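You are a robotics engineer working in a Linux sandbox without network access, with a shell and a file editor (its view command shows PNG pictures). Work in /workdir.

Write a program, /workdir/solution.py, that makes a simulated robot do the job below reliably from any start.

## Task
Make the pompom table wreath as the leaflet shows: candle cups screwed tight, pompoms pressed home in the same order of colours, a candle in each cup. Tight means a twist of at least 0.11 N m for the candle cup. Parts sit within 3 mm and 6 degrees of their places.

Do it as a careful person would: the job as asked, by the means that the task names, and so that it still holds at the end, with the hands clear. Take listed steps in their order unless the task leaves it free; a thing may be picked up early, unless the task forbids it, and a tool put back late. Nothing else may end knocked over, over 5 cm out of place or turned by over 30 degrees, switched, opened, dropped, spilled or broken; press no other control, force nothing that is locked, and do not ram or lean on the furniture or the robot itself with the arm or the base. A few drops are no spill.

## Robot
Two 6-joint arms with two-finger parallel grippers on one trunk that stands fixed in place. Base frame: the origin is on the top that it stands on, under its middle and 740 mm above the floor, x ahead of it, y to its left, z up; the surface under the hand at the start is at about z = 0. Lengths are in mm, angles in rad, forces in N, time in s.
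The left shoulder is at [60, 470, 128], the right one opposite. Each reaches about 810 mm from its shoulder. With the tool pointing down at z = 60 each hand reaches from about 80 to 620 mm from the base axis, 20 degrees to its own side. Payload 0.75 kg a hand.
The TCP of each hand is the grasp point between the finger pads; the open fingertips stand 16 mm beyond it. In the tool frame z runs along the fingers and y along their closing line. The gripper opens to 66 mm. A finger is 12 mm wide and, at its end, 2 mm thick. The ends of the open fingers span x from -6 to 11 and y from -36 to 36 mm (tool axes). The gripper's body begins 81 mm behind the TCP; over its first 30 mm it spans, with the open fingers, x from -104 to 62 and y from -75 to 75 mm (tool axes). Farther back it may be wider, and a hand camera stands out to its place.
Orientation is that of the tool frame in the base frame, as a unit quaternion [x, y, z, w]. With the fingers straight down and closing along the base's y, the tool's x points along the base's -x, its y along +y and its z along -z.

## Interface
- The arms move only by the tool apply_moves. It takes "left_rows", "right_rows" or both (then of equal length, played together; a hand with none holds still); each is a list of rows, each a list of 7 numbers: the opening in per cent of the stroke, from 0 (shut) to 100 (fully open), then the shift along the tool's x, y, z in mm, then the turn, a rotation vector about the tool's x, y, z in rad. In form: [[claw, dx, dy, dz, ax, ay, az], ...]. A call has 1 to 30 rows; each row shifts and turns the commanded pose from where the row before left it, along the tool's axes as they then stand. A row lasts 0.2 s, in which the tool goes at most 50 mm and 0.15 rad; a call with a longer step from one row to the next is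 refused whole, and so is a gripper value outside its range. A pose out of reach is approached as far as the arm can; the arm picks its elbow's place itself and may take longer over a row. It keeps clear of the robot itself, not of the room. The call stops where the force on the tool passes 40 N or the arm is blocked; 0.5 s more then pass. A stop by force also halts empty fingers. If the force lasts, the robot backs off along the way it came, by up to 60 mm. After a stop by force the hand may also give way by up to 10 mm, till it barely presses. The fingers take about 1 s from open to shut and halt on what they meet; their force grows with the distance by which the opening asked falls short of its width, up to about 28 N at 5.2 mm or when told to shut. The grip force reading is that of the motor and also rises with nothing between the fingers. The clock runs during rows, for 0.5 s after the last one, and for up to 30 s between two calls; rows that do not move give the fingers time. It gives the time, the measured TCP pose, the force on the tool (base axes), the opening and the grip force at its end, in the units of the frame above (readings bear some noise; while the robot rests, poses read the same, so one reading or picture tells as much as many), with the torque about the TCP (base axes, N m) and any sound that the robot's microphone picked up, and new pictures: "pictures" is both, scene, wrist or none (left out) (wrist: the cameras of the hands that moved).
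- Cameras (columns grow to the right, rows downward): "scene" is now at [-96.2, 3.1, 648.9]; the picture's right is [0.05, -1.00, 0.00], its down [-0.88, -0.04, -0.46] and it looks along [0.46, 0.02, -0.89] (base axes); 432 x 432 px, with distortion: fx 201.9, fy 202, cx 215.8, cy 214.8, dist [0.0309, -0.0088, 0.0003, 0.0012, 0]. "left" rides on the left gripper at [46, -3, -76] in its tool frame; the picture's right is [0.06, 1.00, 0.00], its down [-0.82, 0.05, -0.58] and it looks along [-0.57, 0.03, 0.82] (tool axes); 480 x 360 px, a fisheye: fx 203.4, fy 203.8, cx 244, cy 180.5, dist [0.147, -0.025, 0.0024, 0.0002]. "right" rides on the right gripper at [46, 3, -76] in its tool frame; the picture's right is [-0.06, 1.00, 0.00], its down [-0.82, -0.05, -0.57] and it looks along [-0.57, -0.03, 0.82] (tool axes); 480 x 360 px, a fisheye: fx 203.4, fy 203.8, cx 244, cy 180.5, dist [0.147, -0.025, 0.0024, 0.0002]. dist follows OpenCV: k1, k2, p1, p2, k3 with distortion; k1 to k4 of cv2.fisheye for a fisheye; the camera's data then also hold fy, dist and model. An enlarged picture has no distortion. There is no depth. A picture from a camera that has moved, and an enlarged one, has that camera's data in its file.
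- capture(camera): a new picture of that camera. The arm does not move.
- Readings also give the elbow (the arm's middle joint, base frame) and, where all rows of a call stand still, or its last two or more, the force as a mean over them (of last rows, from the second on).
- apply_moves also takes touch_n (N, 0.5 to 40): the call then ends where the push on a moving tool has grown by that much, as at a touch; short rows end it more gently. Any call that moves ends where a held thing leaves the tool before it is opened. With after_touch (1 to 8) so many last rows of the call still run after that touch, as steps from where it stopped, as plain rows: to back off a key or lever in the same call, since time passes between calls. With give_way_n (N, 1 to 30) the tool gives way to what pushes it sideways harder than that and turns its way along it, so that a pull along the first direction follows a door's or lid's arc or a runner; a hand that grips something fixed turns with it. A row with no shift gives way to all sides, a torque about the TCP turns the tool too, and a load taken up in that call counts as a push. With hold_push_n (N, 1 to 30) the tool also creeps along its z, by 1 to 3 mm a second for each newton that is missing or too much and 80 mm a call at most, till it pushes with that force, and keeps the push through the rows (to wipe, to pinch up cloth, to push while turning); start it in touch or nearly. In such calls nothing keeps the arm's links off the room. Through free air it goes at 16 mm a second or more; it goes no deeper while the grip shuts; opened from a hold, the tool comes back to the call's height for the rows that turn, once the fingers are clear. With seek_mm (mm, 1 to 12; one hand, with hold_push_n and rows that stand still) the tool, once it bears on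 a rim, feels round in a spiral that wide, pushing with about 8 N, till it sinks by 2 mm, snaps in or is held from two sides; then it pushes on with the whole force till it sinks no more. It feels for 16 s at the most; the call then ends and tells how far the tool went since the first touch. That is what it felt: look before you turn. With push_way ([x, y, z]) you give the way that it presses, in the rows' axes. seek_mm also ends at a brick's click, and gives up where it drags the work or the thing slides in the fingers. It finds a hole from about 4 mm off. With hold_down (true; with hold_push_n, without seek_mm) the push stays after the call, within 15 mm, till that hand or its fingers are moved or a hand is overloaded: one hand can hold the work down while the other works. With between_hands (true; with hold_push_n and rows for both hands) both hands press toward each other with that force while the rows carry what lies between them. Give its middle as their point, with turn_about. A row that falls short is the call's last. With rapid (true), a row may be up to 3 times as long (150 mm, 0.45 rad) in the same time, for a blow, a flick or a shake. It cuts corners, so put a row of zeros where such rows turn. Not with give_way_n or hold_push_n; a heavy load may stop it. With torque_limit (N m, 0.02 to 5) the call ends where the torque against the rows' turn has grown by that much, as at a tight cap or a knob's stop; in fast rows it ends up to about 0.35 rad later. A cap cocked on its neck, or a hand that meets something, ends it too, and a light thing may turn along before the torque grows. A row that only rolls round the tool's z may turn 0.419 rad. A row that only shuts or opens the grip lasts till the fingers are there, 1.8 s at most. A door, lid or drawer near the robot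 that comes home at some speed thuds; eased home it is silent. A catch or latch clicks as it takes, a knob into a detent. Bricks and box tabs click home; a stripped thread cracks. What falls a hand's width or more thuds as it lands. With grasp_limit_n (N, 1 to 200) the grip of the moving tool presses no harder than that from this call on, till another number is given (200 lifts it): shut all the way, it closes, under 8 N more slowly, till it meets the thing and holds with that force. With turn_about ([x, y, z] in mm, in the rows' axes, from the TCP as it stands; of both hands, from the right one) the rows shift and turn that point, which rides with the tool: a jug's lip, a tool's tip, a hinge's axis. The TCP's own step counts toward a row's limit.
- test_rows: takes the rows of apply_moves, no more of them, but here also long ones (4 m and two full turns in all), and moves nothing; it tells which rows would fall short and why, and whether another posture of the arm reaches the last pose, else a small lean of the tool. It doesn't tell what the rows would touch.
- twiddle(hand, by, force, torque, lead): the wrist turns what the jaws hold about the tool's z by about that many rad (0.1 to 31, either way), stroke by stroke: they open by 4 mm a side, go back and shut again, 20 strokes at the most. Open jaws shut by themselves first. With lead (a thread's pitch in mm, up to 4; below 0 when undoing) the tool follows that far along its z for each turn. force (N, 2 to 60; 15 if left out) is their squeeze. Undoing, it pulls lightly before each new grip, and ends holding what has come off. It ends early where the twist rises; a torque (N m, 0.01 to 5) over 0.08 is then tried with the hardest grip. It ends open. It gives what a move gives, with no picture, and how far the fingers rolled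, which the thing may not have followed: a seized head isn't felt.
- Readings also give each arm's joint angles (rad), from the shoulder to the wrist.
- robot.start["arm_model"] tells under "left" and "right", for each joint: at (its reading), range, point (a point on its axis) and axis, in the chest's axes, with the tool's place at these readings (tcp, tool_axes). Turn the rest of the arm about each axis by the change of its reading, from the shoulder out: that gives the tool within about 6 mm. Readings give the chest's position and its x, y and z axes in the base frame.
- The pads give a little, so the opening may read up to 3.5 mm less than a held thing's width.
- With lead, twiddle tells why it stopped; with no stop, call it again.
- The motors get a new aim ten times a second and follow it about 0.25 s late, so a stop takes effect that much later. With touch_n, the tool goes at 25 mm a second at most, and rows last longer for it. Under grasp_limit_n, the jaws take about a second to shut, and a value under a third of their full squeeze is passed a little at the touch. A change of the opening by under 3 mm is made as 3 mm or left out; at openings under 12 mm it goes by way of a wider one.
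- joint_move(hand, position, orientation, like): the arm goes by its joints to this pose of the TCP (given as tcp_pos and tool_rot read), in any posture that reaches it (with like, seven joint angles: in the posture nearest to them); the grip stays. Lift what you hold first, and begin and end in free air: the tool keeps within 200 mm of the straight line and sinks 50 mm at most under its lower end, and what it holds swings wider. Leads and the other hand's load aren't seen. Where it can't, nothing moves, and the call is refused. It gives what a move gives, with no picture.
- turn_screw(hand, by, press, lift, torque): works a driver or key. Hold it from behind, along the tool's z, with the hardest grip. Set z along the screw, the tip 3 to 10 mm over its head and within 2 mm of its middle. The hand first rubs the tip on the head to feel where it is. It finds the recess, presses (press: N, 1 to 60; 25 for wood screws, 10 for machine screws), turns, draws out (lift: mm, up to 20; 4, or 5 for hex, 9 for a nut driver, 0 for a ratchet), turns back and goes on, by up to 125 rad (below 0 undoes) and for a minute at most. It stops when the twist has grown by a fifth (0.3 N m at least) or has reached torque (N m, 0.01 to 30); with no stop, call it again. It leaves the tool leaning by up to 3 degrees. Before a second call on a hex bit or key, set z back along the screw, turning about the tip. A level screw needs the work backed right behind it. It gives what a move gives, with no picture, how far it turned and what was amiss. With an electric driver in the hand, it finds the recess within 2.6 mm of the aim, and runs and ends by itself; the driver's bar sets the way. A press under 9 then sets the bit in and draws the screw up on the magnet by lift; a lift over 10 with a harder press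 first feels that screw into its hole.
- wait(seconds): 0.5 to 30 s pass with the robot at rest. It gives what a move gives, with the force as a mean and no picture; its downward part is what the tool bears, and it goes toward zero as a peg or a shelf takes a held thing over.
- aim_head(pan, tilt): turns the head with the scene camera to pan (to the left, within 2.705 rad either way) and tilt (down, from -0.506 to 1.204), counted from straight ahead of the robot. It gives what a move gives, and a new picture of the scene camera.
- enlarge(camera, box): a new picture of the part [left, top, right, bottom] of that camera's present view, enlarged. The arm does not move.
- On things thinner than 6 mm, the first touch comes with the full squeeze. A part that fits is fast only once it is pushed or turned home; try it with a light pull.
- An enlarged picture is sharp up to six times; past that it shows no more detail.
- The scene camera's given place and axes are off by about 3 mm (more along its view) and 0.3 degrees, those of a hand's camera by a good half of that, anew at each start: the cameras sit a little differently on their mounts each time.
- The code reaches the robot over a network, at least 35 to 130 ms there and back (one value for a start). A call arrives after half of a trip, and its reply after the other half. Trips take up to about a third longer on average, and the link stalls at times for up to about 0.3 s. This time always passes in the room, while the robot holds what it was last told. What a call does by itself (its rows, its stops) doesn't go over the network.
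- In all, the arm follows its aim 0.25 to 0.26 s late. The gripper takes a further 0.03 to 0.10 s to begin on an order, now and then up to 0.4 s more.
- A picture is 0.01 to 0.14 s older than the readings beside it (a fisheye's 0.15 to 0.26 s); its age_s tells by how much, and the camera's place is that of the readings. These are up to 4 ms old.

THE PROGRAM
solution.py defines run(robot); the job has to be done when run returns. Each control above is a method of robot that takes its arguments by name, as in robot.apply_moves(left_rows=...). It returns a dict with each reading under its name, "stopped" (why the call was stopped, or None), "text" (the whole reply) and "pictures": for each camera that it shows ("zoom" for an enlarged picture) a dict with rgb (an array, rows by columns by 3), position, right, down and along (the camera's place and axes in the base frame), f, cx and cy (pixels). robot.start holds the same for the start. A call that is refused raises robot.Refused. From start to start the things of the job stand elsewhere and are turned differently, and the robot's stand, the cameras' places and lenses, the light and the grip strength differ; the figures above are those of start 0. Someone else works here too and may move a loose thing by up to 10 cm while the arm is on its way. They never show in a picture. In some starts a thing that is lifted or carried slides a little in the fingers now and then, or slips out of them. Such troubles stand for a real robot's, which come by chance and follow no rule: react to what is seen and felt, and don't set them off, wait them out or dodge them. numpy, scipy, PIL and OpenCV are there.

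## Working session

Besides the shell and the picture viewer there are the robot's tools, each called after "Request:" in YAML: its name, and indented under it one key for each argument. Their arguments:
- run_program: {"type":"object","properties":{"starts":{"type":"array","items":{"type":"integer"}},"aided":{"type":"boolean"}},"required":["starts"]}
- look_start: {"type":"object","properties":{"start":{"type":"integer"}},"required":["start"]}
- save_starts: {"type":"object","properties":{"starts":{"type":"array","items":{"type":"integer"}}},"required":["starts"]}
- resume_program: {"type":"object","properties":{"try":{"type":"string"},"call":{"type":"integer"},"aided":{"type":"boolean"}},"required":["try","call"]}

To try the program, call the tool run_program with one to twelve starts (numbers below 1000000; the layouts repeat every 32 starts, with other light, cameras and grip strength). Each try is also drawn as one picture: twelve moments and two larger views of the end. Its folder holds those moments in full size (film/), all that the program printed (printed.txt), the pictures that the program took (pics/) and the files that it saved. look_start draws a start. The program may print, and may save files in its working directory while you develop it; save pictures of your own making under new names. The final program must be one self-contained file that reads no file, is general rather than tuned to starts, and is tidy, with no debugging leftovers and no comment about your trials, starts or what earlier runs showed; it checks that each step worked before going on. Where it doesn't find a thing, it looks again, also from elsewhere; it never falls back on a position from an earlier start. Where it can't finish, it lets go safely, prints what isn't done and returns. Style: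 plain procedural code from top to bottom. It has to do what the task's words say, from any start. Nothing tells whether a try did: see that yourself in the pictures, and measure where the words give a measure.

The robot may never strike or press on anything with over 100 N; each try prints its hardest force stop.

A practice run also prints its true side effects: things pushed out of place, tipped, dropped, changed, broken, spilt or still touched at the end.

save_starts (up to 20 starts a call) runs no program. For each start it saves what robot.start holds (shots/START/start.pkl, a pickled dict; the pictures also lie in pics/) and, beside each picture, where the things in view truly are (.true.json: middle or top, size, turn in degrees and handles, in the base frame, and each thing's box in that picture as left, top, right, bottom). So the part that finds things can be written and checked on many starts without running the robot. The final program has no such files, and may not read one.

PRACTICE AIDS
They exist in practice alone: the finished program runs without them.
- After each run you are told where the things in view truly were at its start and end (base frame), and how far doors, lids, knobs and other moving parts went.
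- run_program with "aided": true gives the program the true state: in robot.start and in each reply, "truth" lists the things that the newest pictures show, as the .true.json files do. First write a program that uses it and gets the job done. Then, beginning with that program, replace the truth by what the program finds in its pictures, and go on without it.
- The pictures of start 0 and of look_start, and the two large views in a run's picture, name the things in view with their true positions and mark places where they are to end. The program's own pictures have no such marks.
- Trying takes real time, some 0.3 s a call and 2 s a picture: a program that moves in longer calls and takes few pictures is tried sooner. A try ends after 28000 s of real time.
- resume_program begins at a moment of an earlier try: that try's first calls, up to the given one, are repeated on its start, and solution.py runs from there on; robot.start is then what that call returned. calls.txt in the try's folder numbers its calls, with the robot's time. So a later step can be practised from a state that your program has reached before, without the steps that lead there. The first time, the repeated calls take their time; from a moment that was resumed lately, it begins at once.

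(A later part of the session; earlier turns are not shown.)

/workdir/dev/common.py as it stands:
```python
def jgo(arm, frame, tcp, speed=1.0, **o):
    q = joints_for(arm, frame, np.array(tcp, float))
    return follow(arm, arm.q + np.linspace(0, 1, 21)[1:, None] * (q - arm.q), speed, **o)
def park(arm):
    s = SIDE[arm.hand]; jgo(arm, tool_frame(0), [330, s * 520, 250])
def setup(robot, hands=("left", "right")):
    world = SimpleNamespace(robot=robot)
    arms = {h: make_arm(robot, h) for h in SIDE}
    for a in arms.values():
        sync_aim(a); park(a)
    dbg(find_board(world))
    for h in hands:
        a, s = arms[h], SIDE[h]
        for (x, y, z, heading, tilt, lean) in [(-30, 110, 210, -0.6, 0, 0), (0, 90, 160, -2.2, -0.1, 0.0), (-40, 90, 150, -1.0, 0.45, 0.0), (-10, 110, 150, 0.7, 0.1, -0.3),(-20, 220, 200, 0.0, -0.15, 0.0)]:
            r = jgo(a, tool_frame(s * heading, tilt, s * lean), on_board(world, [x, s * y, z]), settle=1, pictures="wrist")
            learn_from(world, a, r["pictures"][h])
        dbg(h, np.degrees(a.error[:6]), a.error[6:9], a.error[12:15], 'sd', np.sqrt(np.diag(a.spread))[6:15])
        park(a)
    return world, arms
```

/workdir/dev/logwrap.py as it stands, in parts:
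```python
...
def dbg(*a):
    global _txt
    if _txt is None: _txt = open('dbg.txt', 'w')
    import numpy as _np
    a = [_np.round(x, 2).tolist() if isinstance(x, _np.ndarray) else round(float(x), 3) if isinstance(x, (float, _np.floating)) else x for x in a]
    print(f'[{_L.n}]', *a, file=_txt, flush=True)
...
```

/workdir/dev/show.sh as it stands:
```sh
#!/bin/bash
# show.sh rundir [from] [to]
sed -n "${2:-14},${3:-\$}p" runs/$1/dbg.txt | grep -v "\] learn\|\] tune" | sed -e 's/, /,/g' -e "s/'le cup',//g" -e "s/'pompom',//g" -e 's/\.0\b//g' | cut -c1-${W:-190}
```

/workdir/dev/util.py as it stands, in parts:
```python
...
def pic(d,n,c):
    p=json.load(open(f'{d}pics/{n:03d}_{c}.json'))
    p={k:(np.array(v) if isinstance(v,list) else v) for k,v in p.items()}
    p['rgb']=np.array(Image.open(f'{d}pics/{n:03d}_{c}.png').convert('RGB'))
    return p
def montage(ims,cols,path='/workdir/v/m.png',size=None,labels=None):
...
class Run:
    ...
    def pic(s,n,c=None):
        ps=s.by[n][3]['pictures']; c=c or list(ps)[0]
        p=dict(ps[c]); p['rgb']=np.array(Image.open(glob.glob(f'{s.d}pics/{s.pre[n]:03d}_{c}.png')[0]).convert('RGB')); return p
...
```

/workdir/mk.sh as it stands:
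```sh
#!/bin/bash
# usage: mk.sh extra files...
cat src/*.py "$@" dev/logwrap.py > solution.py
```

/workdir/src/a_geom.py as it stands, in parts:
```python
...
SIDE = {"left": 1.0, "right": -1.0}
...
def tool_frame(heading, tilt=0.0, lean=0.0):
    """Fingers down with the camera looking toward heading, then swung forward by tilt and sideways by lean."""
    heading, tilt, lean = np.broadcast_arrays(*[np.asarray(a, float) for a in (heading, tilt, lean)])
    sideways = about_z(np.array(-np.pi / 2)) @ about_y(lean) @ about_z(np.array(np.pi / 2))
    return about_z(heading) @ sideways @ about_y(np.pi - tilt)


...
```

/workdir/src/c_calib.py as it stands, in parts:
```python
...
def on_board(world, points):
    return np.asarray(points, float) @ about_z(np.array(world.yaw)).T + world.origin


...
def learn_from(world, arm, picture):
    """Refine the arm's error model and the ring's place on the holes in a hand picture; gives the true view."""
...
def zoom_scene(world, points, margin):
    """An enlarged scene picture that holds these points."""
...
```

Request:
run_program:
  starts: [0,1,2]
  aided: true

```text
start 0: the program ran to its end; ended at 191 s after 126 calls; force stops 0; side effects: none; picture: runs/012_start0/film.png
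truly, at the start (base frame, mm): battery candle middle [294.0, 385.0, 72.0], turned -90.0 degrees; battery candle middle [394.0, 385.0, 72.0], turned -90.0 degrees; battery candle middle [294.0, -345.0, 72.0], turned -90.0 degrees; battery candle middle [394.0, -345.0, 72.0], turned -90.0 degrees; candle cup middle [373.0, 494.0, 16.0], turned -5.0 degrees; candle cup middle [504.0, 225.0, 25.0], turned -90.0 degrees; candle cup middle [506.0, -170.0, 25.0], turned 99.0 degrees; candle cup middle [529.0, -314.0, 25.0], turned 125.0 degrees; wreath pompom middle [511.0, 353.0, 30.0], turned 43.0 degrees; wreath pompom middle [339.0, -399.0, 30.0], turned 43.0 degrees; wreath pompom middle [269.0, 225.0, 42.0], turned -90.0 degrees; wreath pompom middle [344.0, -185.0, 42.0], turned -90.0 degrees; wreath pompom middle [419.0, 225.0, 42.0], turned -90.0 degrees; wreath pompom middle [466.0, -306.0, 30.0], turned -132.0 degrees; wreath pompom middle [479.0, 426.0, 30.0], turned -120.0 degrees; wreath pompom middle [269.0, -185.0, 42.0], turned -90.0 degrees
truly, at the end (base frame, mm): battery candle middle [294.0, 385.0, 72.0], turned -90.0 degrees; battery candle middle [394.0, 385.0, 72.0], turned -90.0 degrees; battery candle middle [294.0, -345.0, 72.0], turned -90.0 degrees; battery candle middle [394.0, -345.0, 72.0], turned -90.0 degrees; candle cup middle [373.0, 494.0, 16.0], turned -5.0 degrees; candle cup middle [504.0, 225.0, 25.0], turned -90.0 degrees; candle cup middle [506.0, -170.0, 25.0], turned 99.0 degrees; candle cup middle [529.0, -314.0, 25.0], turned 125.0 degrees; wreath pompom middle [521.0, 360.0, 31.0], turned 35.0 degrees; wreath pompom middle [344.0, -396.0, 30.0], turned 35.0 degrees; wreath pompom middle [269.0, 225.0, 42.0], turned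 -90.0 degrees; wreath pompom middle [334.0, -90.0, 46.0], turned -90.0 degrees; wreath pompom middle [372.0, 143.0, 47.0], turned -90.0 degrees; wreath pompom middle [457.0, -313.0, 31.0], turned -140.0 degrees; wreath pompom middle [472.0, 417.0, 31.0], turned -128.0 degrees; wreath pompom middle [269.0, -185.0, 42.0], turned -90.0 degrees

start 1: the program ran to its end; ended at 182 s after 124 calls; force stops 0; side effects: none; picture: runs/012_start1/film.png
truly, at the start (base frame, mm): battery candle middle [294.0, 385.0, 72.0], turned -90.0 degrees; battery candle middle [394.0, 385.0, 72.0], turned -90.0 degrees; battery candle middle [294.0, -345.0, 72.0], turned -90.0 degrees; battery candle middle [394.0, -345.0, 72.0], turned -90.0 degrees; candle cup middle [488.0, 429.0, 25.0], turned 118.0 degrees; candle cup middle [504.0, 225.0, 25.0], turned -90.0 degrees; candle cup middle [499.0, -163.0, 25.0], turned 173.0 degrees; candle cup middle [541.0, -254.0, 25.0], turned 81.0 degrees; wreath pompom middle [208.0, 360.0, 31.0], turned -79.0 degrees; wreath pompom middle [129.0, -243.0, 18.0], turned -57.0 degrees; wreath pompom middle [233.0, 210.0, 30.0], turned -60.0 degrees; wreath pompom middle [344.0, -185.0, 42.0], turned -90.0 degrees; wreath pompom middle [419.0, 225.0, 42.0], turned -90.0 degrees; wreath pompom middle [481.0, -343.0, 31.0], turned -138.0 degrees; wreath pompom middle [482.0, 307.0, 31.0], turned 178.0 degrees; wreath pompom middle [120.0, -145.0, 18.0], turned 63.0 degrees
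truly, at the end (base frame, mm): battery candle middle [294.0, 385.0, 72.0], turned -90.0 degrees; battery candle middle [394.0, 385.0, 72.0], turned -90.0 degrees; battery candle middle [294.0, -345.0, 72.0], turned -90.0 degrees; battery candle middle [394.0, -345.0, 72.0], turned -90.0 degrees; candle cup middle [488.0, 429.0, 25.0], turned 118.0 degrees; candle cup middle [504.0, 225.0, 25.0], turned -90.0 degrees; candle cup middle [499.0, -163.0, 25.0], turned 173.0 degrees; candle cup middle [541.0, -254.0, 25.0], turned 81.0 degrees; wreath pompom middle [208.0, 360.0, 31.0], turned -79.0 degrees; wreath pompom middle [129.0, -243.0, 18.0], turned -57.0 degrees; wreath pompom middle [233.0, 210.0, 30.0], turned -57.0 degrees; wreath pompom middle [339.0, -88.0, 46.0], turned -89.0 degrees; wreath pompom middle [380.0, 140.0, 47.0], turned -90.0 degrees; wreath pompom middle [481.0, -343.0, 31.0], turned -138.0 degrees; wreath pompom middle [481.0, 307.0, 31.0], turned 178.0 degrees; wreath pompom middle [120.0, -145.0, 18.0], turned 63.0 degrees

start 2: the program ran to its end; ended at 187 s after 120 calls; force stops 0; side effects: none; picture: runs/012_start2/film.png
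truly, at the start (base frame, mm): battery candle middle [294.0, 385.0, 72.0], turned -90.0 degrees; battery candle middle [394.0, 385.0, 72.0], turned -90.0 degrees; battery candle middle [294.0, -345.0, 72.0], turned -90.0 degrees; battery candle middle [394.0, -345.0, 72.0], turned -90.0 degrees; candle cup middle [497.0, 425.0, 25.0], turned 32.0 degrees; candle cup middle [479.0, 218.0, 25.0], turned 129.0 degrees; candle cup middle [504.0, -185.0, 25.0], turned -90.0 degrees; candle cup middle [495.0, -357.0, 25.0], turned 157.0 degrees; wreath pompom middle [198.0, 302.0, 24.0], turned 162.0 degrees; wreath pompom middle [481.0, -267.0, 30.0], turned 63.0 degrees; wreath pompom middle [276.0, 202.0, 42.0], turned -178.0 degrees; wreath pompom middle [344.0, -185.0, 42.0], turned -90.0 degrees; wreath pompom middle [419.0, 225.0, 42.0], turned -90.0 degrees; wreath pompom middle [419.0, -260.0, 42.0], turned -90.0 degrees; wreath pompom middle [470.0, 298.0, 30.0], turned 73.0 degrees; wreath pompom middle [229.0, -177.0, 30.0], turned 19.0 degrees
truly, at the end (base frame, mm): battery candle middle [294.0, 385.0, 72.0], turned -90.0 degrees; battery candle middle [394.0, 385.0, 72.0], turned -90.0 degrees; battery candle middle [294.0, -345.0, 72.0], turned -90.0 degrees; battery candle middle [394.0, -345.0, 72.0], turned -90.0 degrees; candle cup middle [497.0, 425.0, 25.0], turned 32.0 degrees; candle cup middle [479.0, 218.0, 25.0], turned 129.0 degrees; candle cup middle [504.0, -185.0, 25.0], turned -90.0 degrees; candle cup middle [495.0, -357.0, 25.0], turned 157.0 degrees; wreath pompom middle [198.0, 302.0, 24.0], turned 162.0 degrees; wreath pompom middle [490.0, -260.0, 31.0], turned 40.0 degrees; wreath pompom middle [276.0, 201.0, 41.0], turned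 -178.0 degrees; wreath pompom middle [67.0, -2.0, 18.0], turned 39.0 degrees; wreath pompom middle [381.0, 138.0, 46.0], turned -90.0 degrees; wreath pompom middle [419.0, -260.0, 42.0], turned -90.0 degrees; wreath pompom middle [477.0, 307.0, 31.0], turned 50.0 degrees; wreath pompom middle [118.0, -261.0, 18.0], turned -35.0 degrees
```

```bash
cd /workdir; for s in 0 1 2; do echo == $s; W=170 dev/show.sh 012_start$s 15 | grep -v "truth\|shut" | sed -e 's/F \[\([^]]*\),\([^],]*\)\] /Fz \2 /' -e 's/^\[[0-9]*\] //' -e 's/Tz [-0-9.]* w [0-9.]* [0-9.]*//' -e 's/\[[-0-9.]*,[-0-9.]*,\([-0-9.]*\)\] Fz/z \1 F/' | tr '\n' '|' | sed 's/PLACE/\nPLACE/g'; echo; done
cat > /tmp/s.py <<'E'
import sys; sys.path.insert(0,'dev')
from util import *
ims=[]
for r in ('012_start0','012_start1','012_start2'):
    R=Run(r); ims.append(R.pic(20)['rgb'])
    for e in R.log:
        ex=[l for l in e[3].get('text','').split('\n') if not l.startswith(('left','right','chest','head','clock')) and 'enlarge' not in l and e[1]=='apply_moves' and l]
        if ex: print(r,e[0],ex)
montage(ims,3,size=(432,432))
E
python /tmp/s.py
```

```text
== 0

PLACE 7 13|feel [-0.3,-0.9,-2.6,5.3] [-0.6,-2.4,-5.5,2.8]|8 1 z -8.5 F 2.7  |11 2 z -11.5 F 4.1  |14 3 z -12 F 6.8  |15 8 z -12.7 F 11  |15 12 z -13.9 F 11.5  |[([429,-91,48],3,-90)]|pull z -9.6 F -2.4  |[([427,-91,53],3,-90)]|out z 14.1 F -1.4  |
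PLACE 7 12|feel [0.1,-0.2,-2.7,5.7] [-0.8,-1.6,-5.4,3]|8 1 z -10.4 F 3.5  |11 2 z -12.8 F 1.5  |14 3 z -14.2 F 6.4  |15 8 z -14.7 F 9.4  |15 12 z -15.6 F 12.4  |[([380,-100,47],2,-90)]|pull z -13.2 F -7.3  |[([378,-101,49],2,-90)]|out z 0.8 F -7.7  |
PLACE 7 11|feel [-1.5,-1.1,-6.5,1.8]|8 1 z -9.2 F 2.7  |11 2 z -13.4 F 2.6  |14 3 z -17.3 F 5.1  |15 8 z -17.3 F 7.2  |15 12 z -17.3 F 9.3  |[([334,-91,46],1,-91)]|[([334,-91,46],0,-91)]|
PLACE 2 3|feel [-0.1,-0.7,-0.4,8.8] [-3,-0.7,-6.9,2.2]|8 1 z -8.2 F 2.4  |11 2 z -11.5 F 1.8  |14 3 z -15.2 F 5.2  |15 8 z -15.2 F 7.7  |15 12 z -15.4 F 12.9  |[([417,124,46],1,-90)]|pull z -8.5 F -2.5  |[([416,125,53],1,-90)]|out z 13.2 F -1.9  |
PLACE 2 5|feel [0.5,-1,-1.1,8.4] [-0.3,-0.6,-1.2,9.2] [0.3,-0.1,-1.3,6.8] [0.4,0.1,-1.3,6.7]|out z 12.7 F -3.5  |
PLACE 2 4|feel [-0.9,0.2,-3,4.5] [-1.9,-0.1,-5.9,1.7]|8 1 z -9.1 F 2.3  |11 2 z -12.8 F 1.8  |14 3 z -15 F 5.6  |15 8 z -15.3 F 8.5  |15 12 z -15.4 F 10.1  |[([372,142,47],1,-90)]|[([372,143,47],0,-90)]|real time 438.18|
== 1

PLACE 7 13|feel [-0.5,-1.3,-6.6,2.2]|8 1 z -8 F 1.8  |11 2 z -12.2 F 3  |14 3 z -14.7 F 3  |15 8 z -15.7 F 8.7  |15 12 z -15.8 F 10.1  |[([429,-90,46],2,-90)]|pull z -7.4 F -2.8  |[([429,-90,54],2,-90)]|out z 12.3 F -2.2  |
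PLACE 7 12|feel [-0.8,-1.2,-4.4,3.1]|8 1 z -10.8 F 1.7  |11 2 z -13.3 F 1.6  |14 3 z -15.5 F 6  |15 8 z -15.6 F 8.5  |15 12 z -15.7 F 12.2  |[([384,-99,46],2,-90)]|pull z -8.6 F -1.9  |[([384,-99,53],2,-90)]|out z 13.4 F -1.9  |
PLACE 7 11|feel [-0.7,-1,-5.5,3.6]|8 1 z -10.3 F 3.1  |11 2 z -12.6 F 1.6  |14 3 z -14.3 F 6.2  |15 8 z -15.6 F 10.3   heard: snap|15 12 z -15.6 F 12.6  |[([339,-89,46],2,-90)]|[([339,-89,46],0,-90)]|
PLACE 2 3|feel [-0.7,0,-2.8,6.5] [-1.2,0.3,-5.2,2.1]|8 1 z -8.8 F 1.4  |11 2 z -12.6 F 1.5  |14 3 z -15.1 F 3.5  |15 8 z -16 F 5.5  |15 12 z -16.1 F 8.1  |[([428,129,46],2,-90)]|pull z -6.8 F -3.5  |[([426,130,55],2,-90)]|out z 13.1 F -1.9  |
PLACE 2 5|feel [-0.5,0.3,-3.7,6] [-1.5,0.2,-5.7,1.8]|8 1 z -8.2 F 3.5  |11 2 z -12.1 F 4.4  |14 3 z -12.9 F 7.5  |15 8 z -16.2 F 6.1  |15 12 z -16.3 F 9.7  |[([336,130,46],2,-90)]|pull z -9.4 F -3.4  |[([334,130,53],2,-90)]|out z 12.4 F -1.6  |
PLACE 2 4|feel [-0.8,0.2,-3.9,5.3] [-1.6,0.2,-6,2.9]|8 1 z -11.3 F 2.6  |11 2 z -13.6 F 3.4  |14 3 z -14.8 F 5.2  |15 8 z -15.4 F 7.6  |15 12 z -15.9 F 10.6  |[([379,140,46],2,-90)]|[([380,140,47],0,-90)]|real time 414.627|
== 2

PLACE 7 13|feel [-0.8,-0.2,-3.2,5.8] [-0.8,-1.8,-4.1,4.8]|8 1 z -9.4 F 1.4  |11 2 z -12.3 F 1.2  |14 3 z -12.7 F 5.9  |15 8 z -14.2 F 9.1  |15 12 z -15.2 F 10.1  |[([428,-90,48],3,-88)]|pull z -9.3 F -3.8  |[([426,-91,54],3,-88)]|out z 13.2 F -2.5  |
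PLACE 7 12|feel [-0.5,-0.6,-3.3,3.6] [-0.9,-2.4,-2.5,5.5] [-1,-2.9,-2.1,6.8] [-1.1,-1.3,-4,5.6]|out z 14 F -3.3  |
PLACE 7 11|feel [-0.9,-0.8,-3.6,4.4] [-1,-2.3,-2.4,5.5] [-1.6,-4.6,-2.1,7.7] [-0.2,-3.8,-2,6.6]|out z 13.8 F -2.3  |[]|
PLACE 2 3|feel [-1.8,0.2,-6.1,2.3]|8 1 z -9.7 F 2.5  |11 2 z -12.7 F 2.8  |14 3 z -14.8 F 5.3  |15 8 z -14.9 F 8.1  |15 12 z -15 F 11.8  |[([429,127,46],0,-90)]|pull z -8.4 F -3.4  |[([428,127,52],0,-90)]|out z 12.6 F -3.1  |
PLACE 2 5|feel [-1.9,-0.2,-5.5,3]|8 1 z -9.5 F 2.3  |11 2 z -12.4 F 2.3  |14 3 z -14.4 F 6.4  |15 8 z -14.6 F 9.7  |15 12 z -14.6 F 11.4  |[([338,129,46],0,-90)]|pull z -7.2 F -3.3  |[([337,129,53],0,-90)]|out z 14.1 F -2.4  |
PLACE 2 4|feel [-1.8,0.2,-5.3,2.6]|8 1 z -9.2 F 1.1  |11 2 z -12.2 F 2.6  |14 3 z -13.2 F 5.9  |15 8 z -13.4 F 10.2  |15 12 z -14.4 F 13.6   heard: snap|[([382,138,46],0,-90)]|[([381,138,46],0,-90)]|real time 412.751|Traceback (most recent call last):
  File "/tmp/s.py", line 5, in <module>
    R=Run(r); ims.append(R.pic(20)['rgb'])
                         ~~~~~^^^^
  File "/workdir/dev/util.py", line 35, in pic
    ps=s.by[n][3]['pictures']; c=c or list(ps)[0]
                                      ~~~~~~~~^^^
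IndexError: list index out of range
```

View /workdir/v/m.png

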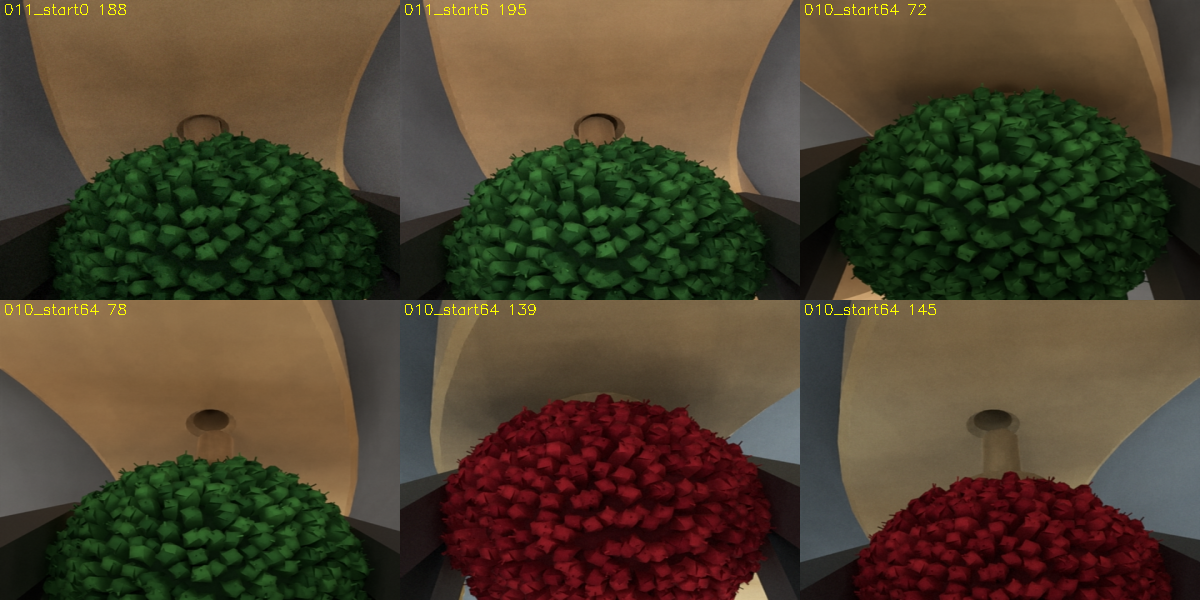

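```bash
cd /workdir
cat > dev/e10.py <<'E'
def run(robot):
    world, arms = setup(robot)
    zoom_scene(world, on_board(world, [[230, 210, 20], [230, -210, 20], [300, 210, 260], [300, -210, 260]]), 0)
    for s in (1, -1):
        for x in ((30, 330), (300, 640)):
            zoom_scene(world, np.array([[a, s * b, 30] for a in x for b in (130, 590)]), 0)
    dbg('origin', world.origin, world.yaw, world.scene_error)
    views = []
    for h, a in arms.items():
        s = SIDE[h]
        for (x, y, z, heading, tilt) in [(470, 430, 210, 0, -0.3), (470, 260, 190, -0.8, -0.2), (230, 240, 200, -1.5, -0.3), (250, 470, 200, 0.3, -0.3)]:
            r = jgo(a, tool_frame(s * heading, tilt), [x, s * y, z], settle=1, pictures='wrist')
            v = learn_from(world, a, r['pictures'][h]); views.append((_L.n, h, v['frame'], v['eye']))
        park(a)
    _pk.dump(dict(views=views, origin=world.origin, yaw=world.yaw, ring=world.ring, scene_error=world.scene_error, errors={h: a.error for h, a in arms.items()},
                  mounts={h: (a.mount, a.mount_frame) for h, a in arms.items()}), open('state.pkl', 'wb'))
E
./mk.sh dev/common.py dev/e10.py && python -c "import solution"
```

```text
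(no output)
```

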